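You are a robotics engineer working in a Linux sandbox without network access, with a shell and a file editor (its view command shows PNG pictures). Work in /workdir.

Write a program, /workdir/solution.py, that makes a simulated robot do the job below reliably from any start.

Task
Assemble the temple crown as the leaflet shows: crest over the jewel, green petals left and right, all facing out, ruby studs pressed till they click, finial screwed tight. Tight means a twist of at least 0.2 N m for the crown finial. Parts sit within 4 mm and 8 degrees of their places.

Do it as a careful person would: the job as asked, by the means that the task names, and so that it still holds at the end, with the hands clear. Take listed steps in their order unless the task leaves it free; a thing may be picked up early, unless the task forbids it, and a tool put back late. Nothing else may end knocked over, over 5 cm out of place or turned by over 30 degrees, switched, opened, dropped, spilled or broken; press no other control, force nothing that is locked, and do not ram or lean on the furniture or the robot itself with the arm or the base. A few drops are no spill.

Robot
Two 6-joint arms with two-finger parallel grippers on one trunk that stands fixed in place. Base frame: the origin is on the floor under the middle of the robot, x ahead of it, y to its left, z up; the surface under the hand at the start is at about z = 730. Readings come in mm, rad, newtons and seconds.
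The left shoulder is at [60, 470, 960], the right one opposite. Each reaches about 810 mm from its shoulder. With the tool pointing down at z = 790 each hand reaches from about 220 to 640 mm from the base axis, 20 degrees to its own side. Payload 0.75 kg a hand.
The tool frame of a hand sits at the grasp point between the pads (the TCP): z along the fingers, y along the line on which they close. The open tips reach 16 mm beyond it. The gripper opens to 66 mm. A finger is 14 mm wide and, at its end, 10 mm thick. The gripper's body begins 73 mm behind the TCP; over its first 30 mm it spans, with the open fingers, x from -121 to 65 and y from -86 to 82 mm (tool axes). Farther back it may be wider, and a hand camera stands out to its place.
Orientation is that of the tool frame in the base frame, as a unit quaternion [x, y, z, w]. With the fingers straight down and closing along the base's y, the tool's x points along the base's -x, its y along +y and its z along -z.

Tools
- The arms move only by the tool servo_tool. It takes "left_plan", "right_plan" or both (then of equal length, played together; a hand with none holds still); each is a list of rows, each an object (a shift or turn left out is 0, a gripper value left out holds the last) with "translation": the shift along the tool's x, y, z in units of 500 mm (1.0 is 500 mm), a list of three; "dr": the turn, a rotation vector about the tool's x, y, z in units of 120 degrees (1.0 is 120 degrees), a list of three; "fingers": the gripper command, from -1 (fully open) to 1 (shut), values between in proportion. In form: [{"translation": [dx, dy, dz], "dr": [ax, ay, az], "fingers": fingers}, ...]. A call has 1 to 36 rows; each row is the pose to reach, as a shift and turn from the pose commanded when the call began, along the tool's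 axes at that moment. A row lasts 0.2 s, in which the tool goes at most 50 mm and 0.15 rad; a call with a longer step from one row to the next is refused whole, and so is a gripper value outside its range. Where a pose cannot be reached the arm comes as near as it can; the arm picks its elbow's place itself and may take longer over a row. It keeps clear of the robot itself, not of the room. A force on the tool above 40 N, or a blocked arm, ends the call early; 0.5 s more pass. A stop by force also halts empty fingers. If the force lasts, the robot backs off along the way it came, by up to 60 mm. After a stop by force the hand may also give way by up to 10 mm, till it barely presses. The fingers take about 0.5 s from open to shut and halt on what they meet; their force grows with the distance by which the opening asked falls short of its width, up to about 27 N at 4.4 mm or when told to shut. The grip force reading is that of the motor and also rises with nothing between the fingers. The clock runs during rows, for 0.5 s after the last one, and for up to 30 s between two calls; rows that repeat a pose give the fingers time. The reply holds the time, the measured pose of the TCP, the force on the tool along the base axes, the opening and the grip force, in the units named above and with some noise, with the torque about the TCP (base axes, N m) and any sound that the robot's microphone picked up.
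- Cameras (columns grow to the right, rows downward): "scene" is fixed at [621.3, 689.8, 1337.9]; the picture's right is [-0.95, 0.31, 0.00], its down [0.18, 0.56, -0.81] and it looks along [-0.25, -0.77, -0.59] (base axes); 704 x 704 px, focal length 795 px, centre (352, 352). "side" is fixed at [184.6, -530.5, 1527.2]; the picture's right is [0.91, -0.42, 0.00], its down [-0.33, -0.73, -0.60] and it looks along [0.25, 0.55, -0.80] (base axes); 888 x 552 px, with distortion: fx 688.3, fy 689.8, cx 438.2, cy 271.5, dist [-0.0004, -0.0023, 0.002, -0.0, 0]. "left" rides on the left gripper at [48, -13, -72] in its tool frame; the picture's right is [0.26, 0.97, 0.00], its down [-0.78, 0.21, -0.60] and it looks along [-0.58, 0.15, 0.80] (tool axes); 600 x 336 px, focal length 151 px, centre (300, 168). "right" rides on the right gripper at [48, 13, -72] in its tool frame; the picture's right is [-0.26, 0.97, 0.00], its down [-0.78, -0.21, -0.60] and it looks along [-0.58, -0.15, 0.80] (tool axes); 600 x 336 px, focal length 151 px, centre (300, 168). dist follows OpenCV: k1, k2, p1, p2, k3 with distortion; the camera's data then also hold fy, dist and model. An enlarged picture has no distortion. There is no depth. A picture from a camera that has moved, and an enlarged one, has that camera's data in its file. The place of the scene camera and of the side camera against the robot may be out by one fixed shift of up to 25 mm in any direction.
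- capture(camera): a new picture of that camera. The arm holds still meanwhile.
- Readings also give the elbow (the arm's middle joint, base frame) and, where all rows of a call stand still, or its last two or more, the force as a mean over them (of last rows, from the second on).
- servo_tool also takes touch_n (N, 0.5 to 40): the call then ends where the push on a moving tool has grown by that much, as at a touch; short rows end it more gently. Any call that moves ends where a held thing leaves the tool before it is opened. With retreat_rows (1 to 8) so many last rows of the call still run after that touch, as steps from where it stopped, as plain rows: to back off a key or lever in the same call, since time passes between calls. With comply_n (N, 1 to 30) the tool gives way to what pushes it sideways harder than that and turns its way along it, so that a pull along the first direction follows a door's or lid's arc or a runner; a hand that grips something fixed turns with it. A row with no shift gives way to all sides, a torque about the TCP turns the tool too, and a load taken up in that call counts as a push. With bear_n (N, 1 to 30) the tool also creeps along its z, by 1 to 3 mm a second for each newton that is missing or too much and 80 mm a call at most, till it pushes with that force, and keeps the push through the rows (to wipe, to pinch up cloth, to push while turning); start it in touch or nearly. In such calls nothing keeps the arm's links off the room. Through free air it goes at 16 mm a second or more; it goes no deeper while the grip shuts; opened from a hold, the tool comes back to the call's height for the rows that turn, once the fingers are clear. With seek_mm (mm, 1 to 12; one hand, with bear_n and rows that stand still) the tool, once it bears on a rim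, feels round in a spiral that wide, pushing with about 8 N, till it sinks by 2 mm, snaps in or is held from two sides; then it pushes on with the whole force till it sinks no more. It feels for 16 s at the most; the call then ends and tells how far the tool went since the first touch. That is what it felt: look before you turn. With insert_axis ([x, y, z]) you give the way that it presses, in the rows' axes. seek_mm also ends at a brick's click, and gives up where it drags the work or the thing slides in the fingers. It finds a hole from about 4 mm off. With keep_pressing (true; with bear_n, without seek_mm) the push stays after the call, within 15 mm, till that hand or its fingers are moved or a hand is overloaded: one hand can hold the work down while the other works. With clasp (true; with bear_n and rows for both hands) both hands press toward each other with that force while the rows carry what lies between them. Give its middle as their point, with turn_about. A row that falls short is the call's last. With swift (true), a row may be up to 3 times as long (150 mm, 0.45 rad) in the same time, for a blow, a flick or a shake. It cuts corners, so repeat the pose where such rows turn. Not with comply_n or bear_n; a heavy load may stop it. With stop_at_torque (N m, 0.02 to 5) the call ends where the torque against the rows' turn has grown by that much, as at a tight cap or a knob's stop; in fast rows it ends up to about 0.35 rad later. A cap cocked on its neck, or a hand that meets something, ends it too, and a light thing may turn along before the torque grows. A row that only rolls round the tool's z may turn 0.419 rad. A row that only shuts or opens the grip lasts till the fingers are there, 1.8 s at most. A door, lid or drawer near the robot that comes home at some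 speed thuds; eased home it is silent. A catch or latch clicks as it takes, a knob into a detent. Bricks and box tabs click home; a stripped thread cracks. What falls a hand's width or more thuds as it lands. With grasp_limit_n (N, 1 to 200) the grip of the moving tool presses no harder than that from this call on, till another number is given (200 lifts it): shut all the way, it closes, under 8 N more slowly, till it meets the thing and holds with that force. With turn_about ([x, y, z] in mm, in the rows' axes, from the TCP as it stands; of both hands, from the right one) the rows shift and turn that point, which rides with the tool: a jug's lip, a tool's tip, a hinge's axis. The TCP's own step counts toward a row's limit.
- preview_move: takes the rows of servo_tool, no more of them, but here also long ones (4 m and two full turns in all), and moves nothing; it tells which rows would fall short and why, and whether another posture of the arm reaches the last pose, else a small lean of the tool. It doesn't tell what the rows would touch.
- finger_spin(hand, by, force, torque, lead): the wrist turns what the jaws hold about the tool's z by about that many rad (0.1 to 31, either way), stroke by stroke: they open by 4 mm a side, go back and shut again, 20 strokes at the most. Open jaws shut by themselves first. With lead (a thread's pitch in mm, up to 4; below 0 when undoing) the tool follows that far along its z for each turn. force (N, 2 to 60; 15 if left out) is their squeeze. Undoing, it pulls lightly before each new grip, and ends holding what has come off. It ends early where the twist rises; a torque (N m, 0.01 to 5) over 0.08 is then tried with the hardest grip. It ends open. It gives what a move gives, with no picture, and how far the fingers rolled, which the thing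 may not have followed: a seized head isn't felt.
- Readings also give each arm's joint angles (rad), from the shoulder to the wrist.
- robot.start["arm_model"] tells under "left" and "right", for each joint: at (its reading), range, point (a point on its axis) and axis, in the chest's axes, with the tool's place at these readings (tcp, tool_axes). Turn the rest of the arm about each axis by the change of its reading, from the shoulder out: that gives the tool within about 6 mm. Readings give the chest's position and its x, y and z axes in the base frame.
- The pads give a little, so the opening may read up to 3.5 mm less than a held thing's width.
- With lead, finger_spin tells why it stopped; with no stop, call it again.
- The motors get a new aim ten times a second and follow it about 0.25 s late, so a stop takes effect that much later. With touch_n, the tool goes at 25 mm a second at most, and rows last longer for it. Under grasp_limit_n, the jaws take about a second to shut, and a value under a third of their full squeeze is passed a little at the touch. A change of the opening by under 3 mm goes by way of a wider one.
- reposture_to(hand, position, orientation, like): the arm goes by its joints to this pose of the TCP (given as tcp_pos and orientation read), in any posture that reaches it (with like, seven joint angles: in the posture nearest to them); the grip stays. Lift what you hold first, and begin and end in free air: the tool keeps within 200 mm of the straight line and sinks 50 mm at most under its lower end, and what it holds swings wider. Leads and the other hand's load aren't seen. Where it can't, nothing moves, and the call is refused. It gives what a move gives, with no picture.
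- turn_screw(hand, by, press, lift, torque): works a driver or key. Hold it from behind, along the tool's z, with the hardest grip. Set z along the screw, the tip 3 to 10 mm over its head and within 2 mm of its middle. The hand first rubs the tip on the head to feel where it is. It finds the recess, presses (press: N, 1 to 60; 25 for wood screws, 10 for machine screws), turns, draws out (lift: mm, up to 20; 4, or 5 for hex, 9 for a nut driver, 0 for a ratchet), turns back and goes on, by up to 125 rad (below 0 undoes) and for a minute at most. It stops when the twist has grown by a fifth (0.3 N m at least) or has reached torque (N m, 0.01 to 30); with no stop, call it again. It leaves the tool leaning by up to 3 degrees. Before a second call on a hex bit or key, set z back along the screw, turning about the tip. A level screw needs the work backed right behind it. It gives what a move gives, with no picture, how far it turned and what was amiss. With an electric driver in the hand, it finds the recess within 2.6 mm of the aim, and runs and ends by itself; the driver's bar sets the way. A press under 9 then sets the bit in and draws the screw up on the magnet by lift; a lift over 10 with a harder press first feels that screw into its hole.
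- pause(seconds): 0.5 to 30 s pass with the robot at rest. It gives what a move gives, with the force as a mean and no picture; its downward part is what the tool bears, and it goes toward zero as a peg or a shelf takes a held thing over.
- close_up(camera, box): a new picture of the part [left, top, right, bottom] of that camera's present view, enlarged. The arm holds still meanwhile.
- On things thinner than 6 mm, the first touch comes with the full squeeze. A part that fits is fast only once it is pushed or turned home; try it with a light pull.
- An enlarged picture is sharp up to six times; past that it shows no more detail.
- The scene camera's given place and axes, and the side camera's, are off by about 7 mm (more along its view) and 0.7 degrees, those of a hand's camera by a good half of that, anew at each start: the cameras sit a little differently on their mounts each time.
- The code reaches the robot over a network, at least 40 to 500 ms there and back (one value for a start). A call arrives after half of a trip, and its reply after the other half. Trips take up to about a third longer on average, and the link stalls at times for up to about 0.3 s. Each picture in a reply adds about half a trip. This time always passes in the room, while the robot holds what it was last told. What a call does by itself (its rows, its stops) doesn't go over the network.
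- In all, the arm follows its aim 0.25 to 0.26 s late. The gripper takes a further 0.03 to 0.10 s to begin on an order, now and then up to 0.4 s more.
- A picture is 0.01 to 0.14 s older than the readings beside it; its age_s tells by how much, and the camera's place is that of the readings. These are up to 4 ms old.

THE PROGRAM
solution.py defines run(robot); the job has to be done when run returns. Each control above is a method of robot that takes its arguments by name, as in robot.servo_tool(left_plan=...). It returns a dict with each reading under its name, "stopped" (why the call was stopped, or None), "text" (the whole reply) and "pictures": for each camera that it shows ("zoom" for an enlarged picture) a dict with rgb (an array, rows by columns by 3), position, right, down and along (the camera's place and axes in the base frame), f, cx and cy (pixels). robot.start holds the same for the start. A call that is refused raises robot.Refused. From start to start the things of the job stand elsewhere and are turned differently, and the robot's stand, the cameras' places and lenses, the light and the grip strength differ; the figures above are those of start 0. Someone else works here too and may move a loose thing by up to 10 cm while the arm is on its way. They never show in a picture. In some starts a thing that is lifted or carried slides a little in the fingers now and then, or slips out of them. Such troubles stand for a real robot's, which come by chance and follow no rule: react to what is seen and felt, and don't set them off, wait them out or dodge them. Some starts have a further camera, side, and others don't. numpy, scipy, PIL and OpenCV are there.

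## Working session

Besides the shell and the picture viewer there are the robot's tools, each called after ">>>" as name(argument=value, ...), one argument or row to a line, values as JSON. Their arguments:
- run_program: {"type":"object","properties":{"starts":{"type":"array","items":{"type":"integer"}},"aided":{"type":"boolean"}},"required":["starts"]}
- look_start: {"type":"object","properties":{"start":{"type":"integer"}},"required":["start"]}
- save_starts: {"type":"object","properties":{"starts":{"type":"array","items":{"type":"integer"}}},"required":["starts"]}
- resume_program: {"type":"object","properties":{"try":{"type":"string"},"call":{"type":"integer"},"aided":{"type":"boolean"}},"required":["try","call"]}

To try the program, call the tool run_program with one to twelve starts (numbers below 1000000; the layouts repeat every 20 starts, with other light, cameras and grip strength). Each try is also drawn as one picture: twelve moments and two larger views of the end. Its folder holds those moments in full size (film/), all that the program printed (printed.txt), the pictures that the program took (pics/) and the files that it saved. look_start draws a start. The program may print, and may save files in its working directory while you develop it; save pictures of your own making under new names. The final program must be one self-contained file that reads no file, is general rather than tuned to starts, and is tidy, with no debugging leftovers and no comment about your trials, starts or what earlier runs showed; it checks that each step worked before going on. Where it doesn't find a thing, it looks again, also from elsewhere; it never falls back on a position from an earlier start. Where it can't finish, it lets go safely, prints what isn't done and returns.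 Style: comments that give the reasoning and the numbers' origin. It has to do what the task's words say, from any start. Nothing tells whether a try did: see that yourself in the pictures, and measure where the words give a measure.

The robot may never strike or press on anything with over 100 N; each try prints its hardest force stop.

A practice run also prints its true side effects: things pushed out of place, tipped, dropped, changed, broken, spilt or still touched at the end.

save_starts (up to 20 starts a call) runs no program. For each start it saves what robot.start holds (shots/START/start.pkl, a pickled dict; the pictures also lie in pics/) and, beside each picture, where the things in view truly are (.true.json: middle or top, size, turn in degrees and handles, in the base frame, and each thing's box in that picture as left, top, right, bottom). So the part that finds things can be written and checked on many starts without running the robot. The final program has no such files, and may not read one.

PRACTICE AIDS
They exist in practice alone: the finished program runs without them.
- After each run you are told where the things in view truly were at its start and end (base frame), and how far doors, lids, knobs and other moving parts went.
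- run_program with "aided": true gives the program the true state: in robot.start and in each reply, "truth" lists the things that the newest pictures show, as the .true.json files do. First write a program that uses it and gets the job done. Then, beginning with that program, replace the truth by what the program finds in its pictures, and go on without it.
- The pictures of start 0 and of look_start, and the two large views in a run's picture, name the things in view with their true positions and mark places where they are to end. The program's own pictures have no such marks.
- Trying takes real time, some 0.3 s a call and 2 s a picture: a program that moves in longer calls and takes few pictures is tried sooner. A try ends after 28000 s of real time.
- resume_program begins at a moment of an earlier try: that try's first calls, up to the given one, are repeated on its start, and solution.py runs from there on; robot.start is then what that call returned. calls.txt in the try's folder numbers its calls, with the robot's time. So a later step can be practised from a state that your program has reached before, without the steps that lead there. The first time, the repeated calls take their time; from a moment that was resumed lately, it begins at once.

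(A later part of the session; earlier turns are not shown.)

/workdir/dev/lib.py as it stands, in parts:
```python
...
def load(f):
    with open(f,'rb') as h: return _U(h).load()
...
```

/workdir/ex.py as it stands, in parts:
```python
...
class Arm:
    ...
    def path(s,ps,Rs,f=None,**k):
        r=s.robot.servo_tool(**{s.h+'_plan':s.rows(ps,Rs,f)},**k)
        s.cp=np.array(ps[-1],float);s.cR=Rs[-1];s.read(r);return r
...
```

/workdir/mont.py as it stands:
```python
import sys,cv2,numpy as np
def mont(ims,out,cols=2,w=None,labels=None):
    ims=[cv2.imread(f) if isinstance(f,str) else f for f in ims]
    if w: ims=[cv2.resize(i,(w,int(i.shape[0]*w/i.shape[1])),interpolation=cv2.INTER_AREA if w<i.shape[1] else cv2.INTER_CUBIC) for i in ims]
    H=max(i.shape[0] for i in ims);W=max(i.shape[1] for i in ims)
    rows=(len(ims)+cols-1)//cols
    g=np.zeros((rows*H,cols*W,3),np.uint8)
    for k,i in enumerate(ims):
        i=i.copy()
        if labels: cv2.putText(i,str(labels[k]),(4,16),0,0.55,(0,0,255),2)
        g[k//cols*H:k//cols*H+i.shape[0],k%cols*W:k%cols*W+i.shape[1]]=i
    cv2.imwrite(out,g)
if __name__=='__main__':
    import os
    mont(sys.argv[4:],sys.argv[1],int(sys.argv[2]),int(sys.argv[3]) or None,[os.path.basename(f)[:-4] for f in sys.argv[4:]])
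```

```bash
cd /workdir; cat src/d_tray.py src/e_hand.py src/f_arm.py
```

```text
# ---------------------------------------------------------------------------------------------
# The tray.  All measures come from outlines fitted to many pictures.
# ---------------------------------------------------------------------------------------------

BASE_RADIUS, BASE_TOP, SLOT_RADIUS = 62.0, 36.0, 52.0
SPINDLE_RADIUS, SPINDLE_TOP = 3.0, 171.0
MAT = (-119.0, 239.0, -363.6, 363.6)  # x from, x to, y from, y to
TABLE = -15.0                         # the table's level under the mat
# Racks: middle x, y, half length along x, along y, height.
RACKS = np.array([[-50, -220, 12, 95, 20], [20, -220, 12, 95, 20], [100, -160, 12, 25, 20],
                  [175, -275, 15, 30, 40], [130, 0, 11, 70, 12], [180, 0, 11, 70, 12]], float)


def rack_edges():
    """The racks' edges, each with the normals of its two faces."""
    E, faces = [], []
    for x, y, hx, hy, height in RACKS:
        half = np.array([hx, hy, (height - 1) / 2])  # the lowest mm is lost in the mat's shadow
        middle = np.array([x, y, height - half[2]])
        for k, a, b in itertools.product(range(3), (-1, 1), (-1, 1)):
            along, n1, n2 = np.eye(3)[k], a * np.eye(3)[k - 1], b * np.eye(3)[k - 2]
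            centre, reach = middle + (n1 + n2) * half, along * (half - 1)
            count = int(half[k] / 3.5) + 1
            E.append(line(centre - reach, centre + reach, count, n1 + n2, ON_MAT))
            faces += [(n1, n2)] * count
    return np.vstack(E), np.array(faces)


def flat_edges():
    """The mat's border, and the mouths of the eight slots (17 x 7 mm)."""
    x0, x1, y0, y1 = MAT
    corners = np.array([[x0, y0, -0.8], [x1, y0, -0.8], [x1, y1, -0.8], [x0, y1, -0.8]])
    border = [line(a, b, int(norm(b - a) / 14), np.cross(Z, unit(b - a)), ON_MAT)
              for a, b in zip(corners, np.roll(corners, -1, 0))]
    mouth = np.vstack([line([3.5 * s, -7, 0], [3.5 * s, 7, 0], 6, s * X, ANY) for s in (-1, 1)]
                      + [line([-2, 8.5 * s, 0], [2, 8.5 * s, 0], 3, s * Y, ANY) for s in (-1, 1)])
    return np.vstack(border), np.vstack([placed(slot(a), mouth) for a in range(0, 360, 45)])


def slot(degrees):
    """Pose of a leaf that sits in this slot of the base; a leaf shows its face along its own -x."""
    return pose(SLOT_RADIUS * heading(degrees * DEG) + BASE_TOP * Z, rz(degrees * DEG + np.pi))


RACK_EDGES, RACK_FACES = rack_edges()
MAT_BORDER, SLOT_MOUTHS = flat_edges()
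BASE_RIM = circle((BASE_TOP - 0.35) * Z, BASE_RADIUS, 90, ON_MAT)


def tray_outline(eye, bare_base=False):
    """What of the tray stands out against the mat; the slots count only while they are empty."""
    facing = np.einsum("nij,nj->ni", RACK_FACES, eye - RACK_EDGES[:, :3]) > 0
    E = [RACK_EDGES[facing[:, 0] != facing[:, 1]], MAT_BORDER]
    if bare_base:
        E += [BASE_RIM[((eye - BASE_RIM[:, :3]) * BASE_RIM[:, 6:9]).sum(1) < -10], SLOT_MOUTHS]
    return np.vstack(E)


def contrast(view, mat, E, cameras):
    """For each camera pose, how many outline points have the mat outside and none inside."""
    u, n = edge_normals(view, E)
    depth = view.local(E[:, :3])[:, 2:]
    score = 0
    for side in (1, -1):
        P = view.eye + view.ray(u + 2.5 * side * n) * depth
        d = (P - cameras[:, None, :3, 3]) @ cameras[:, :3, :3]
        score = score + side * sample(mat, d[..., :2] / np.maximum(d[..., 2:], 1) * view.f + view.c).sum(1)
    return score


def fit_tray(view, reaches, bare_base=False, prior=belief(30, 10)):
    """The view with its camera where the tray shows it to be, and the fit."""
    fit = fit_outline([view], lambda eye: tray_outline(eye, bare_base), np.eye(4), reaches, prior)
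    return view.at(inv(fit.T) @ view.T), fit


def search_tray(view, cameras, bare_base):
    """Like fit_tray, starting from the most promising of many camera poses."""
    E = tray_outline(view.eye)
    E = E[view.sees(E[:, :3], -30) & ~hidden_by_fingers(view, E[:, :3])][::2]
    if not len(E):
        return fit_tray(view, [2])
    mat = cv2.GaussianBlur(purple(view.rgb), (0, 0), 1.5)
    score = np.concatenate([contrast(view, mat, E, cameras[i:i + 2000]) for i in range(0, len(cameras), 2000)])
    tries = []
    for _ in range(4):
        best = cameras[score.argmax()]
        tries.append(fit_tray(view.at(best), [7, 6, 5, 4, 3, 2], bare_base))
        aim = np.linalg.norm(cameras[:, :3, 3] + 300 * cameras[:, :3, 2] - best[:3, 3] - 300 * best[:3, 2], axis=1)
        score[aim < 15] = -np.inf
    return max(tries, key=lambda t: t[1].hits)


def find_tray(view):
    """A fixed camera's view in the tray frame; the tray is sought all over the arms' reach."""
    nominal = pose([370, -20, 745])  # the mat lies 15 mm over the table
    best = None
    for yaw in np.arange(-20, 21, 5) * DEG:
        start = view.at(inv(nominal @ pose(R=rz(yaw))) @ view.told)
        cameras = np.array([shifted(start.T, [x, y, 0]) for x in range(-150, 151, 5) for y in range(-200, 201, 5)])
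        found = search_tray(start, cameras, True)
        if best is None or found[1].hits > best[1].hits:
            best = found
    return best


# ---------------------------------------------------------------------------------------------
# The gripper's shape in the tool frame, as convex pieces; measured in pictures of the hands.
# ---------------------------------------------------------------------------------------------

def box(x, y, z):
    return np.array(list(itertools.product(x, y, z)), float)


def hull_planes(P):
    """Rows (outward normal, offset) of the convex hull, without repeats."""
    return np.unique(ConvexHull(P).equations.round(4), axis=0)


# The finger on the +y side when shut, in two lengths; the cuts are at z = 16, -35 and -73.
FINGER = [hull_planes(np.vstack([box((-5, 5), (0, 2.5), [16]), box((-22, 17), (3, 25), [-35])])),
          hull_planes(np.vstack([box((-22, 17), (3, 25), [-35]), box((-29, 26), (3, 28), (-52, -73))]))]


def finger_planes(width, margin=0.0):
    """The planes of both fingers' pieces at this opening, grown by a margin."""
    pieces = []
    for planes, side in itertools.product(FINGER, (1, -1)):
        moved = planes * [1, side, 1, 1]
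        moved[:, 3] -= planes[:, 1] * width / 2 + margin
        pieces.append(moved)
    return pieces
# ---------------------------------------------------------------------------------------------
# The arms.  Link lengths and joint ranges are those of robot.start["arm_model"].
# ---------------------------------------------------------------------------------------------

UPPER_ARM, FOREARM, HAND = np.array([60.0, 0, 300]), 300.0, 199.7
# Joint angles that are used: inside the ranges, and away from a straight or folded elbow and from
# a straight wrist, where the arm follows badly.
LOWEST = np.array([-2.5, -0.65, 0.55, -2.6, 0.3, -2.9])
HIGHEST = np.array([2.5, 1.15, 2.5, 2.6, 2.1, 2.9])
# Friction lets each joint rest this far on either side of its aim (rad); the lower end of what
# small steps to and fro show, since making up for too much would overshoot.
PLAY = np.array([3, 9, 5, 0, 0, 0]) * 1e-3


def forward(q):
    """Tool poses in the shoulder's frame, for one or many sets of six joint angles."""
    q = np.moveaxis(np.asarray(q, float), -1, 0)
    upper = rz(q[0]) @ ry(q[1])
    fore = upper @ ry(q[2])
    hand = fore @ rz(q[3]) @ ry(q[4]) @ rz(q[5])
    return pose(upper @ UPPER_ARM + fore[..., 2] * FOREARM + hand[..., 2] * HAND, hand)


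def backward(T):
    """Joint angles with the elbow up; beyond the reach the elbow comes out straight."""
    wrist = T[..., :3, 3] - T[..., :3, 2] * HAND
    upper, crank = norm(UPPER_ARM), np.arctan2(UPPER_ARM[0], UPPER_ARM[2])
    bend = np.arccos(np.clip(((wrist ** 2).sum(-1) - upper ** 2 - FOREARM ** 2) / (2 * upper * FOREARM), -1, 1))
    waist = np.arctan2(wrist[..., 1], wrist[..., 0])
    shoulder = (np.arctan2(np.hypot(wrist[..., 0], wrist[..., 1]), wrist[..., 2]) - crank
                - np.arctan2(FOREARM * np.sin(bend), upper + FOREARM * np.cos(bend)))
    M = ry(-shoulder - bend - crank) @ rz(-waist) @ T[..., :3, :3]
    return np.stack([waist, shoulder, bend + crank, np.arctan2(M[..., 1, 2], M[..., 0, 2]),
                     np.arccos(np.clip(M[..., 2, 2], -1, 1)), np.arctan2(M[..., 2, 1], -M[..., 2, 0])], -1)


def slack(q):
    """How far the joints stay inside the angles that are used (rad); below 0 outside them."""
    return np.minimum(q - LOWEST, HIGHEST - q).min(-1)


class Arm:
    """One arm with its hand camera.  Poses are true ones, in the tray frame; joint angles are as read."""

    # How far the joints' zeros (6), the shoulder's frame (6) and the camera's mount (6) may be off.
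    DOUBT = np.r_[0.01, 0.01, 0.02, 0.05, 0.05, 0.05, [15] * 3, [0.01] * 3, [4] * 3, [0.007] * 3]

    def __init__(self, robot, side, tray):
        self.robot, self.side = robot, side
        self.shoulder = np.add(robot.start["chest position"], robot.start["arm_model"][side]["point"][1])
        self.root = inv(tray) @ pose(self.shoulder)
        self.errors, self.sightings, self.nudge = np.zeros(18), [], np.eye(4)
        self.opening = 66.0
        self.take(robot.start)
        # A picture tells the tool's pose too, by its camera's; the two readings differ by a fixed shift.
        self.whole = View(robot.start["pictures"][side])
        told = self.whole.told
        self.mount = pose([48.35, 12.8 if side == "right" else -12.8, -72.4], forward(self.q)[:3, :3].T @ told[:3, :3])
        self.bias = forward(self.q)[:3, 3] - (told @ inv(self.mount))[:3, 3]
        self.resume()

    # --- readings and the calibrated model ---

    def read(self, name):
        return self.reply[f"{self.side}_{name}"]

    def take(self, reply):
        self.reply = reply
        self.q = backward(pose(self.read("tcp_pos") - self.shoulder,
                               Rotation.from_quat(self.read("orientation")).as_matrix()))

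    @property
    def width(self):
        return self.read("gripper_width")

    @property
    def tool(self):
        return self.tool_at(self.q)

    @property
    def lens(self):
        """The camera's pose in the tool frame."""
        return self.mount @ small(self.errors[12:])

    def tool_at(self, q):
        return self.nudge @ self.root @ small(self.errors[6:12]) @ forward(q + self.errors[:6])

    def joints_for(self, T):
        return backward(inv(self.nudge @ self.root @ small(self.errors[6:12])) @ T) - self.errors[:6]

    def learn(self, view, information):
        """Fits the arm's errors to all views of the tray so far, of which this is the newest."""
        # What the model can't follow: about 0.3 mm and 0.1 degrees at the tool.
        lever = np.eye(6)
        lever[:3, 3:] = np.cross(self.tool[:3, 3], np.eye(3)).T
        rest = lever @ np.linalg.inv(belief(0.3, 0.1)) @ lever.T
        weight = np.linalg.inv(np.linalg.inv(information) + rest)
        self.sightings.append((self.q, inv(view.T), np.linalg.cholesky(weight).T))
        q, tray, roots = (np.array(column) for column in zip(*self.sightings))

        def misfit(e):
            return gap(np.eye(4), self.root @ small(e[6:12]) @ forward(q + e[:6]) @ self.mount @ small(e[12:]) @ tray)

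        def residuals(e):
            r = (roots @ misfit(e)[..., None])[..., 0]
            r /= (1 + (r ** 2).sum(1, keepdims=True) / 25) ** 0.25  # one bad fit mustn't spoil the rest
            return np.r_[r.ravel(), e / self.DOUBT]

        self.errors = least_squares(residuals, self.errors, x_scale=self.DOUBT, method="lm").x
        # That rest holds for poses near this one, so it is made up for until the next view.
        self.nudge = small(-rest @ weight @ misfit(self.errors)[-1])

    # --- pictures ---

    def picture(self, at=None, zoom=1):
        """A view from the hand camera, enlarged about the point `at`."""
        whole = self.whole.at(self.tool @ self.lens)
        half = whole.size / zoom / 2
        middle = whole.size / 2 if at is None else np.clip(whole.project(at), half, whole.size - half)
        reply = self.robot.close_up(camera=self.side, box=np.r_[middle - half, middle + half].tolist())
        view = View(reply["pictures"]["zoom"])
        self.q = backward(shifted(view.told @ inv(self.mount), self.bias))
        view.T = self.tool @ self.lens
        view.fingers = [planes @ self.lens for planes in finger_planes(self.width, margin=2.5)]
        return view

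    # --- moves ---

    def resume(self):
        """Takes up the robot's own aim, after the robot has set that by itself."""
        self.aim = self.goal = self.q
        self.sag, self.edge = np.zeros(6), np.zeros(6)

    def follow(self, goals, opening=None, **options):
        """Leads the joints through the goals, a row each, and makes up for sag and friction."""
        aims = []
        for goal in goals:
            self.edge = np.where(np.abs(goal - self.goal) > 1e-4, np.sign(goal - self.goal), self.edge)
            self.goal = goal
            aims.append(goal + self.sag + PLAY * self.edge)
        if opening is not None:
            self.opening = opening
        for first in range(0, len(aims), 36):
            part = aims[first:first + 36]
            steps = gap(np.eye(4), inv(forward(self.aim)) @ forward(part))
            plan = [{"translation": (s[:3] / 500).tolist(), "dr": (s[3:] / (120 * DEG)).tolist(),
                     "fingers": float(np.clip(1 - self.opening / 33, -1, 1))} for s in steps]
            self.take(self.robot.servo_tool(**{self.side + "_plan": plan}, **options))
            self.aim = part[-1]
            if self.reply["stopped"]:
                self.resume()
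                return False
        return True

    def swing(self, corners, step=35.0, **options):
        """Goes through these joint angles, straight in joint space, and eases off at both ends."""
        corners = np.array([self.goal] + list(corners))
        fine = np.vstack([np.linspace(a, b, 30) for a, b in zip(corners, corners[1:])])
        T = forward(fine)
        d = gap(T[:-1], T[1:])
        # A row may go 50 mm and turn 0.15 rad; the rest is left for the change of friction.
        cost = np.maximum(np.linalg.norm(d[:, :3], axis=1) / step, np.linalg.norm(d[:, 3:], axis=1) / 0.115)
        way = np.r_[0, np.cumsum(cost + 1e-9)]
        count = int(way[-1]) + 2
        at = np.interp(np.arange(1, count + 1), [0, 1, count - 1, count], [0, 0.5, count - 1.5, count - 1])
        goals = np.array([np.interp(at / (count - 1) * way[-1], way, column) for column in fine.T]).T
        return self.follow(goals, **options)

    def glide(self, T, step=10.0, rest=0, **options):
        """Goes straight to the pose T, at so many mm a row, and rests there for some rows."""
        start = self.tool_at(self.goal)
        d = gap(start, T)
        count = int(max(norm(d[:3]) / step, norm(d[3:]) / 0.1)) + 1
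        along = np.minimum(np.arange(1, count + rest + 1) / count, 1)
        return self.follow([self.joints_for(between(start, T, t)) for t in along], **options)

    def miss(self, T, point=(0, 0, 0)):
        """Where a point that rides with the tool is, from where it would be at the pose T."""
        return apply(self.tool, point) - apply(T, point)

    def settle(self, T, within=0.7, point=(0, 0, 0), tries=6):
        """In free air, corrects the aim until that point is so many mm from its place."""
        goal = self.joints_for(T)
        for _ in range(tries):
            if norm(self.miss(T, point)) < within and norm(gap(self.tool, T)[3:]) < DEG:
                return True
            # The wrist's joints stray by some 5 mrad at each move, so only a part of their error is
            # made up for.  A joint that is nearly right isn't taken across its play.
            error = goal - self.q
            gain = np.where(np.abs(error) > [1e-3, 1e-3, 1.5e-3, 0.012, 0.012, 0.012], 1, [0, 0, 0, 0.3, 0.3, 0.3])
            self.sag += self.goal - goal + gain * error
            self.goal = goal
            self.edge = np.where(gain == 1, np.sign(error), self.edge)
            self.follow([goal])
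        return norm(self.miss(T, point)) < within
```

```bash
cd /workdir; cat src/g_parts.py dev/lib.py dev/off.py dev/x2.py
```

```text
# ---------------------------------------------------------------------------------------------
# The parts' shapes, measured in close-ups.  A part's origin is where it bears when assembled.
# ---------------------------------------------------------------------------------------------

def hole(x, y, z, radius=3.5):
    return circle(np.array([x, y, z]), radius, 14, ANY)


def bead(profile, kind=ANY):
    """A tier or ring with a 7 mm hole down its middle."""
    return Shape([lathe(profile)], kind, np.vstack([hole(0, 0, 0), hole(0, 0, profile[-1][1])]))


def leaf(blade):
    """A flat part with its face toward -x and a 14 x 15 mm tab."""
    return Shape([plate(blade), plate([(7, -15), (7, 0)])], spacing=1.2)


STUD_CIRCLE, WIDE_SHOULDER = 31.0, 40.0
STUD_HOLES = STUD_CIRCLE * heading(np.arange(30, 360, 60) * DEG) + WIDE_SHOULDER * Z
BASE = Shape([lathe([(62, 0), (62, BASE_TOP)], 60), lathe([(3, BASE_TOP), (3, SPINDLE_TOP)], 16)], ANY, SLOT_MOUTHS)
PETAL = leaf([(12.5, 0), (16, 6), (18, 14), (16.5, 24), (13, 32), (0, 46)])
CREST = leaf([(13.5, 0), (17, 8), (19, 20), (17.5, 35), (14, 46), (0, 68)])
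HALO = Shape([plate([(48.5 * np.sin(a), 92.5 - 48.5 * np.cos(a)) for a in np.arange(0, 181, 10) * DEG]),
              plate([(9, 0), (9, 50)]), plate([(7, -15), (7, 0)])])
WIDE_TIER = Shape([lathe([(45, 0), (45, WIDE_SHOULDER)], 60), lathe([(20, WIDE_SHOULDER), (20, 56)])], ANY,
                  np.vstack([hole(0, 0, 56)] + [hole(*p, 3.8) for p in STUD_HOLES]))
ROUND_TIER = bead([(19.5, 0), (24.5, 8.5), (27, 14), (27.4, 17.5), (26.3, 22.5), (23, 28), (18, 32)])
RING = bead([(19.3, 0), (21, 3.5), (21.6, 6.5), (21, 9.5), (19.3, 13)])
SMALL_TIER = bead([(17.5, 0), (19, 4.5), (19.8, 10), (19.3, 15), (17, 21), (12, 27)])
STUD = Shape([lathe([(6.5, 0), (6.5, 8.5)], 20), lathe([(5.5, 8.5), (5.5, 10), (3, 13)], 20), lathe([(2.5, -7), (2.5, 0)], 12)],
             spacing=1.0)
FINIAL = Shape([lathe([(14, 0), (14, 14)], 30), lathe([(7, 14), (11, 18), (12.5, 23), (11, 28), (6, 33)], 30),
                lathe([(7.5, 33), (5, 35)], 20), lathe([(4.5, 35), (3.8, 41), (0.3, 48)], 16)], spacing=1.5)
import time, pickle, os, sys, types
np.set_printoptions(precision=2, suppress=True, linewidth=200)
LOG=open('log.txt','w')
class Proxy:
    def __init__(s,robot,n=0): s._r=robot; s.n=n; s.start=robot.start; s.Refused=robot.Refused; s.last=robot.start; s.clock=0
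    def __getattr__(s,k):
        f=getattr(s._r,k)
        def g(**a):
            r=f(**a); s.n+=1; s.last=r
            if 'clock' in r: s.clock=r['clock']
            extra=[l for l in r['text'].split('\n') if not l.startswith(('clock','left_','right_','chest')) and 'joints allow' not in l] if k not in('close_up','capture') else []
            if r.get('stopped') or extra: P('   !!',k,r.get('stopped'),extra)
            return r
        return g
ROBOT=None
def P(*a): print(f'[{ROBOT.n} {ROBOT.clock:.0f}]' if ROBOT else '',*a,file=LOG,flush=True)
class _P(pickle.Pickler):
    def persistent_id(s,o):
        if isinstance(o,Proxy): return ('robot',)
        if isinstance(o,(type,types.FunctionType)) and globals().get(o.__name__) is o: return ('global',o.__name__)
class _U(pickle.Unpickler):
    def persistent_load(s,i): return ROBOT if i[0]=='robot' else globals()[i[1]]
def dump(o,f):
    with open(f,'wb') as h: _P(h).dump(o)
def load(f):
    with open(f,'rb') as h: return _U(h).load()
def checkpoint(o,name=''):
    dump(o,f'ck_{ROBOT.n}.pkl'); P('checkpoint',ROBOT.n,name)
def begin(robot):
    global ROBOT
    ROBOT=Proxy(robot); return ROBOT
def resumed(run,n):
    ROBOT.n=n; return load(f'/workdir/runs/{run}/ck_{n}.pkl')
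def save(v,name): cv2.imwrite(name+'.png',v.rgb[...,::-1]); dump(v,name+'.pkl')
def truth(name,near=None):
    r=[t for t in ROBOT.last.get('truth',[]) if name in t['name']]
    return [(t['name'],t['centre'],t['yaw'],t['tilt']) for t in r]
def quick_calibrate(A,O,n_views=4):
    sg=-1 if A.side=='right' else 1
    rng=np.random.default_rng(0)
    O.swing([np.array([sg*0.3,-0.3,1.8,0,1.5,0])])
    for n in range(n_views):
        while True:
            tg=np.array([60,-130,20.]) if (sg<0 and n%2) else np.array([30,0,30.])
            d=tg-A.root[:3,3];az=np.arctan2(d[1],d[0])
            R=rz(az+rng.uniform(-50,50)*DEG)@ry(-rng.uniform(0,40)*DEG)@rz(rng.uniform(-130,130)*DEG*min(n,1))@np.diag([-1.,1,-1])
            cam=pose(R=R)@A.lens
            T=pose(tg-cam[:3,2]*rng.uniform(250,330)-cam[:3,3],R)
            q=A.joints_for(T)
            if slack(q)>0.1 and A.tool_at(np.linspace(A.q,q,20))[:,2,3].min()>min(215,A.tool[2,3]-3):break
        A.swing([q])
        v=A.picture()
        k=np.arange(-12,12.1,2)*DEG if n<1 else np.arange(-6,6.1,2)*DEG if n<3 else np.zeros(1)
        cams=np.array([turned(v.T,np.array(w),A.tool[:3,3]) for w in itertools.product(k,k,k)])
        v2,f=search_tray(v,cams,True)
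        z=A.picture(tg,2.5); z=z.at(v2.T@inv(v.T)@z.T)
        f=fit_outline([v2,z],lambda e:tray_outline(e,True),np.eye(4),[4,3,2,2],belief(30,10))
        A.learn(z.at(inv(f.T)@z.T),f.information)
def relook(A,at=None,zoom=1.5,bare=True):
    v=A.picture(at,zoom); v2,f=fit_tray(v,[5,3,2,2],bare,belief(5,2)); g=gap(A.tool,v2.T@inv(A.lens)); A.learn(v2,f.information); P('relook',f.hits,round(f.share,2),g[:3],g[3:]/DEG); return v2
def state(A,t,T=None):
    P(t,'tcp',A.tool[:3,3],'miss',A.miss(T) if T is not None else '','w',A.width,'grip',A.read('finger_force'),'F',A.read('wrist_force'),'M',A.read('moment'))
def setup(robot):
    fixed,fit=find_tray(View(robot.start['pictures']['scene']))
    tray=fixed.told@inv(fixed.T)
    tray=pose([tray[0,3],tray[1,3],745])
    arms={s:Arm(robot,s,tray) for s in ('left','right')}
    quick_calibrate(arms['left'],arms['right'],5); quick_calibrate(arms['right'],arms['left'],5)
    return fixed,arms['left'],arms['right']
def fixed_zoom(fixed,at,zoom=6,cam='scene'):
    half=fixed.size/zoom/2; m=np.clip(fixed.project(at),half,fixed.size-half)
    return View(ROBOT.close_up(camera=cam,box=np.r_[m-half,m+half].tolist())['pictures']['zoom'],fixed.T)
def leaf_grasp(side,lean,h):
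    R=leaning(side*np.pi/2,lean*DEG)
    return pose(h*Z-R[:,2]*13,R)
# offline environment: all sources + dev lib
import glob,os
os.environ.setdefault('OMP_NUM_THREADS','1')
for _f in sorted(glob.glob('/workdir/src/[a-z]_*.py')): exec(compile(open(_f).read(),_f,'exec'))
exec(open('/workdir/dev/lib.py').read().replace("LOG=open('log.txt','w')","LOG=sys.stdout"))
sys.path.insert(0,'/workdir')
from mont import mont
def draw(view,E=None,scale=1,col=(0,255,0),img=None,r=1):
    if img is None: img=cv2.resize(view.rgb[...,::-1],None,fx=scale,fy=scale,interpolation=cv2.INTER_CUBIC).copy()
    if E is not None and len(E):
        E=E[view.sees(E[:,:3],-50)]
        for u in (view.project(E[:,:3])+0.5)*scale-0.5: cv2.circle(img,(int(u[0]*8),int(u[1]*8)),int(r*8),col,-1,cv2.LINE_AA,3)
    return img
def ol(shape,T,view): return placed(T,shape.outline(apply(inv(T),view.eye)))
def crop(view,img,P,half,scale=1):
    u=((view.project(P)+.5)*scale).astype(int); im=cv2.copyMakeBorder(img,half,half,half,half,cv2.BORDER_CONSTANT)
    u=np.clip(u,0,np.array(img.shape[1::-1])); return im[u[1]:u[1]+2*half,u[0]:u[0]+2*half]
def rectify(view,P,half=(35,35),k=10,normal=None):
    """picture resampled on the vertical plane through P; grid every 5 mm"""
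    n=unit((view.eye-P)*[1,1,0]) if normal is None else normal; e=np.cross(Z,n)
    a,b=np.meshgrid(np.arange(-half[0],half[0],1/k),np.arange(half[1],-half[1],-1/k))
    Q=P+a[...,None]*e+b[...,None]*Z
    im=sample(view.rgb,view.project(Q))[...,::-1].copy()
    for x in range(-half[0]//5*5,half[0],5): cv2.line(im,(int((x+half[0])*k),0),(int((x+half[0])*k),8 if x%10 else 16),(0,255,255))
    return im
def run(robot):
    robot=begin(robot)
    fixed,L,A=setup(robot); checkpoint((fixed,L,A))
    src=pose([100,-160,20]); dst=slot(180)
    G=leaf_grasp(-1,30,40)
    T=src@G
    P('q',A.joints_for(T),A.joints_for(dst@G))
    A.swing([A.joints_for(shifted(T,110*Z))],opening=25)
    A.glide(shifted(T,50*Z),20); v=relook(A,src[:3,3]); save(v,'a_pre')
    save(A.picture(src[:3,3]+30*Z,4),'a_pre4')
    A.glide(T,10); state(A,'down',T); A.settle(T,1.0); state(A,'settled',T)
    save(A.picture(src[:3,3]+20*Z,3),'b_open')
    A.follow([A.goal]*2,opening=0); state(A,'shut',T)
    held=inv(A.tool)@src
    save(A.picture(src[:3,3]+20*Z,3),'c_shut'); save(fixed_zoom(fixed,src[:3,3]+30*Z),'c_scene'); P(truth('crest'))
    A.glide(shifted(T,25*Z),5); state(A,'lift',shifted(T,25*Z))
    A.glide(shifted(T,60*Z),15)
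    save(A.picture(apply(A.tool@held,[0,0,10]),3),'d_held')
    D=dst@inv(held)
    A.swing([A.joints_for(shifted(D,[-30,-50,70])),A.joints_for(shifted(D,50*Z))])
    A.glide(shifted(D,22*Z),8); save(relook(A,dst[:3,3]),'e_over'); checkpoint((fixed,L,A,held))
    tip=apply(held,[0,0,-15])
    A.settle(shifted(D,19*Z),1.0,tip); state(A,'over',shifted(D,19*Z))
    save(A.picture(dst[:3,3]+15*Z,4),'f_over'); save(fixed_zoom(fixed,dst[:3,3]+20*Z),'f_scene'); P(truth('crest'))
    for z in (14,10,6,2,-2,-6,-10):
        A.glide(shifted(D,z*Z),2); P('z',z,'tip',apply(inv(dst)@A.tool,tip),'rot',gap(A.tool@held,dst)[3:]/DEG,'F',A.read('wrist_force'))
    save(A.picture(dst[:3,3]+15*Z,4),'g_in'); save(fixed_zoom(fixed,dst[:3,3]+20*Z),'g_scene'); P(truth('crest'))
    checkpoint((fixed,L,A,held))
    if apply(inv(dst)@A.tool,tip)[2]<-10:
        A.glide(shifted(D,-1*Z),3); A.follow([A.goal]*2,opening=16); A.glide(shifted(D,50*Z),10)
        save(relook(A,dst[:3,3]),'h_after'); save(fixed_zoom(fixed,dst[:3,3]+20*Z),'h_scene'); P(truth('crest'))
```

View /workdir/start0/pics/000_scene.png

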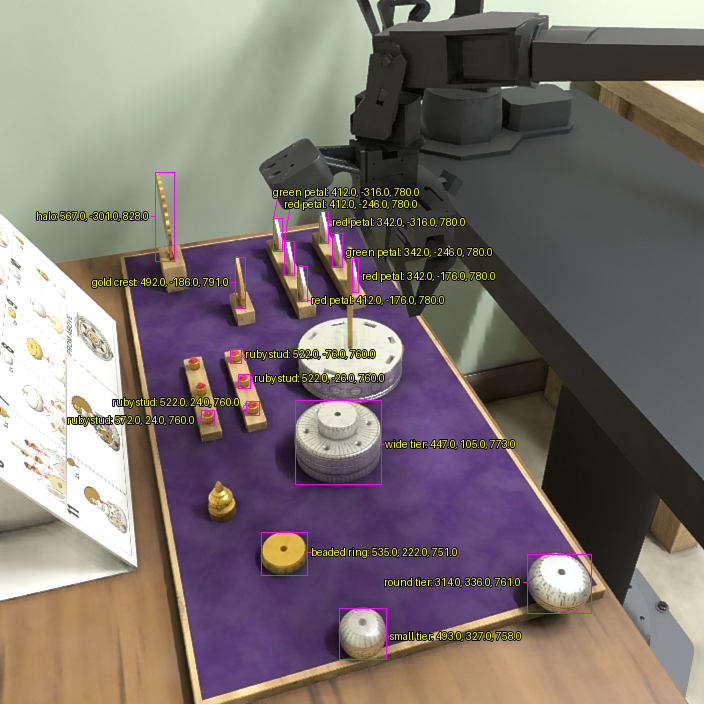

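```bash
cd /workdir; python3 - <<'P'
import json,pickle
d=pickle.load(open('shots/0/start.pkl','rb'))
print(d.keys())
print(d['text'][:1500])
t=json.load(open('shots/0/pics/000_scene.true.json')) if __import__('os').path.exists('shots/0/pics/000_scene.true.json') else None
import glob
print(glob.glob('shots/0/pics/*'))
for x in (t if isinstance(t,list) else t.get('things',t)): print(x)
P
ls runs; ls v | head -80
```

```text
dict_keys(['stopped', 'text', 'clock', 'left_tcp_pos', 'left_orientation', 'left_wrist_force', 'left_moment', 'left_gripper_width', 'left_finger_force', 'left_joint angles', 'left_elbow', 'right_tcp_pos', 'right_orientation', 'right_wrist_force', 'right_moment', 'right_gripper_width', 'right_finger_force', 'right_joint angles', 'right_elbow', 'chest position', 'chest axes', 'pictures', 'arm_model'])
clock: 0.0
left_tcp_pos: [395.6, 132.3, 965.5]
left_orientation: [0.001, 1.0, 0.009, -0.008]
left_wrist_force: [0.0, -1.0, -0.2]
left_moment: [0.01, 0.0, -0.01]
left_gripper_width: 66.0
left_finger_force: 0.1
left_joint angles: [0.789, 0.449, 0.0, 1.253, 0.0, 1.464, 0.785]
left_elbow: [189.5, 339.0, 1204.8]
right_tcp_pos: [300.0, -187.9, 1075.6]
right_orientation: [-0.003, 1.0, -0.008, -0.005]
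right_wrist_force: [0.2, 0.5, 0.4]
right_moment: [-0.01, 0.01, 0.04]
right_gripper_width: 65.8
right_finger_force: 0.0
right_joint angles: [0.867, 0.052, 0.0, 1.457, -0.002, 1.653, 0.862]
right_elbow: [109.8, -415.3, 1256.7]
chest position: [-0.1, -0.0, 960.0]
chest axes: [[1.0, 0.0, 0.0], [0.0, 1.0, 0.0], [0.0, 0.0, 1.0]]
['shots/0/pics/000_scene.png', 'shots/0/pics/000_left.json', 'shots/0/pics/000_left.png', 'shots/0/pics/000_side.true.json', 'shots/0/pics/000_scene.json', 'shots/0/pics/000_scene.true.json', 'shots/0/pics/000_right.true.json', 'shots/0/pics/000_right.png', 'shots/0/pics/000_left.true.json', 'shots/0/pics/000_side.json', 'shots/0/pics/000_right.json', 'shots/0/pics/000_side.png']
{'name': 'red petal', 'centre': [342.0, -176.0, 780.0], 'size': [36.0, 4.0, 61.0], 'yaw': -90.0, 'tilt': 0, 'foot_top_z': [750.0, 811.0], 'box': [352, 258, 358, 292]}
{'name': 'green petal', 'centre': [342.0, -246.0, 780.0], 'size': [36.0, 4.0, 61.0], 'yaw': -90.0, 'tilt': 0, 'foot_top_z': [750.0, 811.0], 'box': [332, 233, 342, 267]}
{'name': 'red petal', 'centre': [342.0, -316.0, 780.0], 'size': [36.0, 4.0, 61.0], 'yaw': -90.0, 'tilt': 0, 'foot_top_z': [750.0, 811.0], 'box': [319, 211, 328, 243]}
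{'name': 'red petal', 'centre': [412.0, -176.0, 780.0], 'size': [36.0, 4.0, 61.0], 'yaw': -90.0, 'tilt': 0, 'foot_top_z': [750.0, 811.0], 'box': [297, 266, 307, 301]}
{'name': 'red petal', 'centre': [412.0, -246.0, 780.0], 'size': [36.0, 4.0, 61.0], 'yaw': -90.0, 'tilt': 0, 'foot_top_z': [750.0, 811.0], 'box': [284, 241, 294, 275]}
{'name': 'green petal', 'centre': [412.0, -316.0, 780.0], 'size': [36.0, 4.0, 61.0], 'yaw': -90.0, 'tilt': 0, 'foot_top_z': [750.0, 811.0], 'box': [273, 218, 282, 251]}
{'name': 'gold crest', 'centre': [492.0, -186.0, 791.0], 'size': [38.0, 4.0, 83.0], 'yaw': -90.0, 'tilt': 0, 'foot_top_z': [750.0, 833.0], 'box': [235, 257, 245, 308]}
{'name': 'halo', 'centre': [567.0, -301.0, 828.0], 'size': [97.0, 4.0, 156.0], 'yaw': -90.0, 'tilt': 0, 'foot_top_z': [750.0, 906.0], 'box': [155, 172, 174, 261]}
{'name': 'wide tier', 'centre': [447.0, 105.0, 773.0], 'size': [90.0, 90.0, 56.0], 'yaw': -7.0, 'tilt': 0, 'foot_top_z': [745.0, 801.0], 'box': [295, 400, 381, 484]}
{'name': 'round tier', 'centre': [314.0, 336.0, 761.0], 'size': [54.0, 54.0, 32.0], 'yaw': 153.0, 'tilt': 0, 'foot_top_z': [745.0, 777.0], 'box': [527, 554, 591, 613]}
{'name': 'beaded ring', 'centre': [535.0, 222.0, 751.0], 'size': [42.0, 42.0, 13.0], 'yaw': 102.0, 'tilt': 0, 'foot_top_z': [745.0, 758.0], 'box': [261, 532, 307, 575]}
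{'name': 'small tier', 'centre': [493.0, 327.0, 758.0], 'size': [39.0, 39.0, 27.0], 'yaw': 6.0, 'tilt': 0, 'foot_top_z': [745.0, 772.0], 'box': [339, 608, 386, 659]}
{'name': 'ruby stud', 'centre': [522.0, 24.0, 760.0], 'size': [13.0, 13.0, 20.0], 'yaw': -90.0, 'tilt': 0, 'foot_top_z': [750.0, 770.0], 'box': [246, 401, 259, 415]}
{'name': 'ruby stud', 'centre': [522.0, -26.0, 760.0], 'size': [13.0, 13.0, 20.0], 'yaw': -90.0, 'tilt': 0, 'foot_top_z': [750.0, 770.0], 'box': [238, 374, 250, 388]}
{'name': 'ruby stud', 'centre': [522.0, -76.0, 760.0], 'size': [13.0, 13.0, 20.0], 'yaw': -90.0, 'tilt': 0, 'foot_top_z': [750.0, 770.0], 'box': [230, 349, 241, 363]}
{'name': 'ruby stud', 'centre': [572.0, 24.0, 760.0], 'size': [13.0, 13.0, 20.0], 'yaw': -90.0, 'tilt': 0, 'foot_top_z': [750.0, 770.0], 'box': [201, 410, 214, 425]}
002_start0
003_start0
004_start0
005_start0
006_start0
006_start7
007_start0
007_start12
007_start3
008_start0
008_start12
008_start3
009_start0
009_start3
010_start1
010_start14
010_start19
a.png
b.png
c.png
leaf.png
parts.png
sc0.png
sc1.png
```

View /workdir/v/leaf.png

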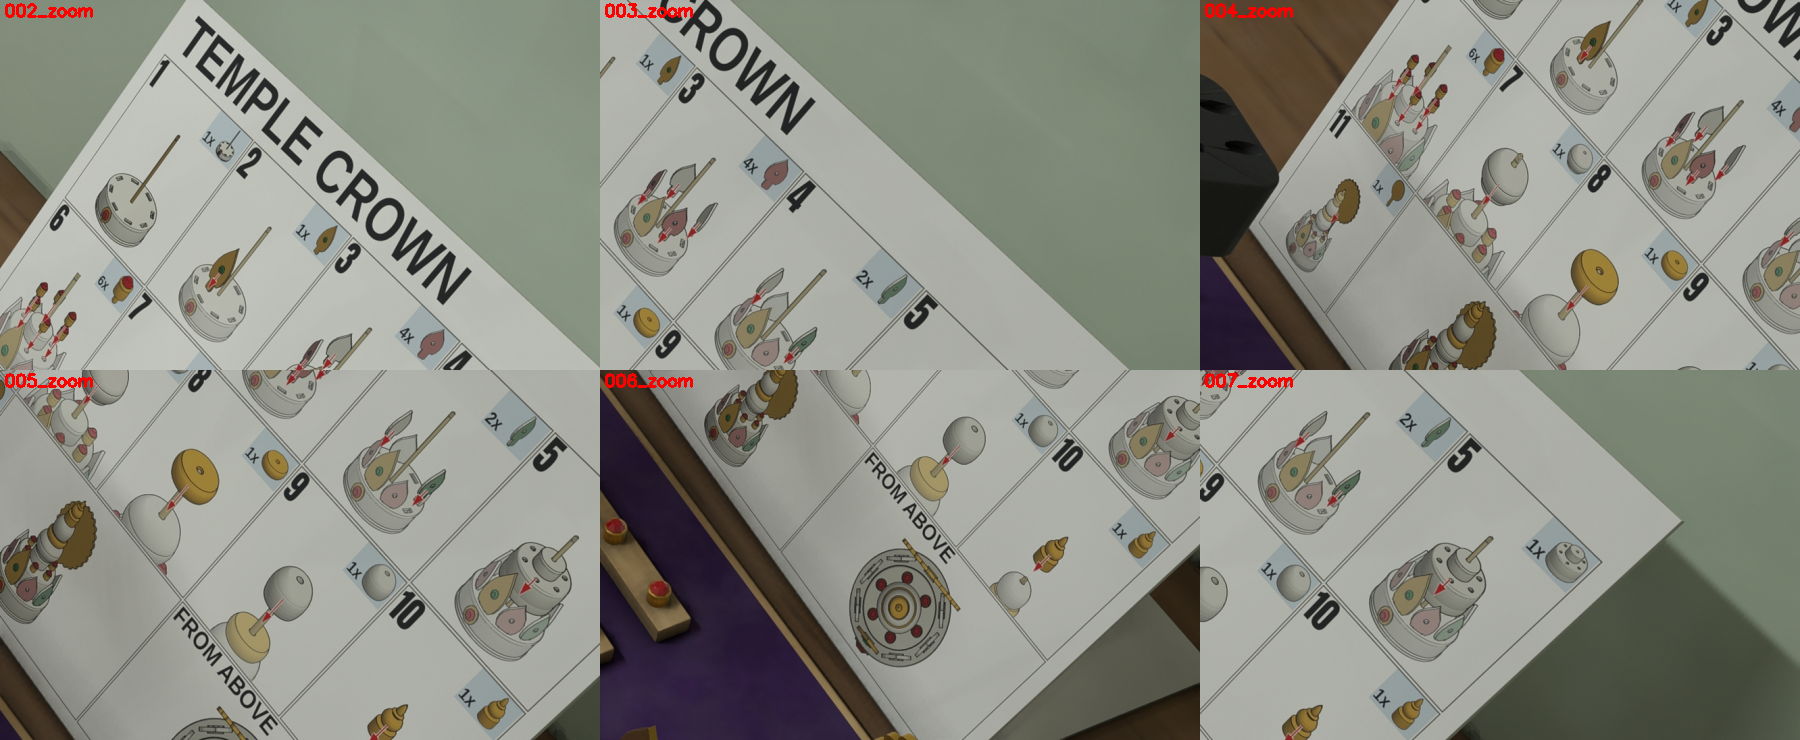

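```bash
cd /workdir; python3 mont.py v/a.png 5 380 $(for i in 0 1 2 3 4 5 6 7 8 9 10 11 12 13 14 15 16 17 18 19; do echo shots/$i/pics/000_scene.png; done); python3 - <<'P'
import json,glob,pickle
for s in range(20):
    seen={}
    for f in glob.glob(f'shots/{s}/pics/*.true.json'):
        for x in json.load(open(f)):
            if 'tier' in x['name'] or 'ring' in x['name']: seen[x['name']]=x
            if x['name']=='gold crest': seen['c']=x
    c=seen.pop('c')['centre']; bx,by=c[0]-100,c[1]+160
    d=pickle.load(open(f'shots/{s}/start.pkl','rb'))
    print(s,(bx,by),'side' in d['pictures'],[ (k[:5],int(v['centre'][0]-bx),int(v['centre'][1]-by),int(v['foot_top_z'][0]-745),v['tilt']) for k,v in sorted(seen.items())])
P
```

```text
Traceback (most recent call last):
  File "<stdin>", line 6, in <module>
TypeError: string indices must be integers, not 'str'
```

```bash
cd /workdir; python3 - <<'P'
import json,glob,pickle
for s in range(20):
    seen={}
    for f in glob.glob(f'shots/{s}/pics/*.true.json'):
        t=json.load(open(f))
        for x in t['things']:
            if 'tier' in x['name'] or 'ring' in x['name']: seen[x['name']]=x
            if x['name']=='gold crest': seen['c']=x
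    if s==0: print({k:v for k,v in t.items() if k!='things'})
    c=seen.pop('c')['centre']; bx,by=c[0]-100,c[1]+160
    d=pickle.load(open(f'shots/{s}/start.pkl','rb'))
    print(s,(bx,by),'side' in d['pictures'],[ (k[:5],int(v['centre'][0]-bx),int(v['centre'][1]-by),int(v['foot_top_z'][0]-745),v['tilt']) for k,v in sorted(seen.items())])
P
```

```text
{'time_s': 0.0}
0 (392.0, -26.0) True [('beade', 143, 248, 0, 0), ('round', -78, 362, 0, 0), ('small', 101, 353, 0, 0), ('wide ', 55, 131, 0, 0)]
1 (342.0, 24.0) True [('beade', 149, 280, 0, 0), ('round', 70, 239, 0, 0), ('small', 87, 419, -15, 180), ('wide ', 5, 126, 0, 0)]
2 (392.0, -26.0) True [('beade', 204, 217, 0, 0), ('round', -22, 246, 0, 0), ('small', 19, 440, -15, 180), ('wide ', 13, 148, 0, 0)]
3 (342.0, 24.0) True [('beade', 207, 91, 0, 0), ('round', 125, 355, 0, 0), ('small', 220, -108, 0, 0), ('wide ', -28, 168, 0, 0)]
4 (392.0, -26.0) True [('beade', 104, 243, 0, 0), ('round', -79, 230, 0, 0), ('small', 198, 101, 0, 0), ('wide ', 95, 363, 0, 0)]
5 (342.0, -76.0) True [('beade', 58, 319, 0, 0), ('round', 60, 400, -15, 0), ('small', 197, 256, 0, 0), ('wide ', -27, 146, 0, 0)]
6 (392.0, 24.0) True [('beade', -4, 307, 0, 0), ('round', -77, 275, 0, 0), ('small', 155, -93, 0, 0), ('wide ', -26, 137, 0, 0)]
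7 (342.0, 24.0) True [('beade', 31, 393, -15, 0), ('round', 150, 330, 0, 0), ('small', 87, 214, 0, 0), ('wide ', -23, 153, 0, 0)]
8 (392.0, -26.0) True [('beade', 35, 388, -19, 24), ('round', 131, 362, 0, 0), ('small', 3, 284, 0, 0), ('wide ', -53, 172, 0, 0)]
9 (342.0, 24.0) True [('beade', 109, 352, 0, 0), ('round', -33, 322, 0, 0), ('small', 193, 274, 0, 0), ('wide ', 20, 193, 0, 0)]
10 (342.0, -76.0) True [('beade', 210, 243, 0, 0), ('round', -62, 283, 0, 0), ('small', 76, 236, 0, 0), ('wide ', 35, 391, -15, 15)]
11 (342.0, 24.0) True [('beade', 82, 365, 0, 0), ('round', 5, 321, 0, 0), ('small', 132, 98, 0, 0), ('wide ', -37, 150, 0, 0)]
12 (392.0, -76.0) True [('beade', 180, 222, 0, 0), ('round', -48, 196, 0, 0), ('small', 78, 244, 0, 0), ('wide ', 45, 400, -17, 12)]
13 (342.0, 24.0) True [('beade', 109, 325, 0, 0), ('round', 2, 333, 0, 0), ('small', 68, 113, 0, 0), ('wide ', -23, 129, 0, 0)]
14 (392.0, 24.0) True [('beade', 191, 211, 0, 0), ('round', 31, 452, -15, 180), ('small', -93, 356, 0, 0), ('wide ', -11, 260, 0, 0)]
15 (392.0, -26.0) True [('beade', 189, 183, 0, 0), ('round', -81, 351, 0, 0), ('small', 156, 342, 0, 0), ('wide ', 82, 235, 0, 0)]
16 (342.0, 24.0) True [('beade', 58, 283, 0, 0), ('round', -41, 126, 0, 0), ('small', 49, 441, -15, 180), ('wide ', 191, 208, 0, 0)]
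17 (392.0, -26.0) True [('beade', 21, 266, 0, 0), ('round', 136, 203, 0, 0), ('small', 64, 385, -19, 36), ('wide ', -58, 144, 0, 0)]
18 (342.0, -76.0) True [('beade', 224, 28, 0, 0), ('round', -57, 350, 0, 0), ('small', 155, 104, 0, 0), ('wide ', -41, 124, 0, 0)]
19 (392.0, -26.0) True [('beade', 55, 187, 0, 0), ('round', -66, 270, 0, 0), ('small', 139, 186, 0, 0), ('wide ', -48, 155, 0, 0)]
```

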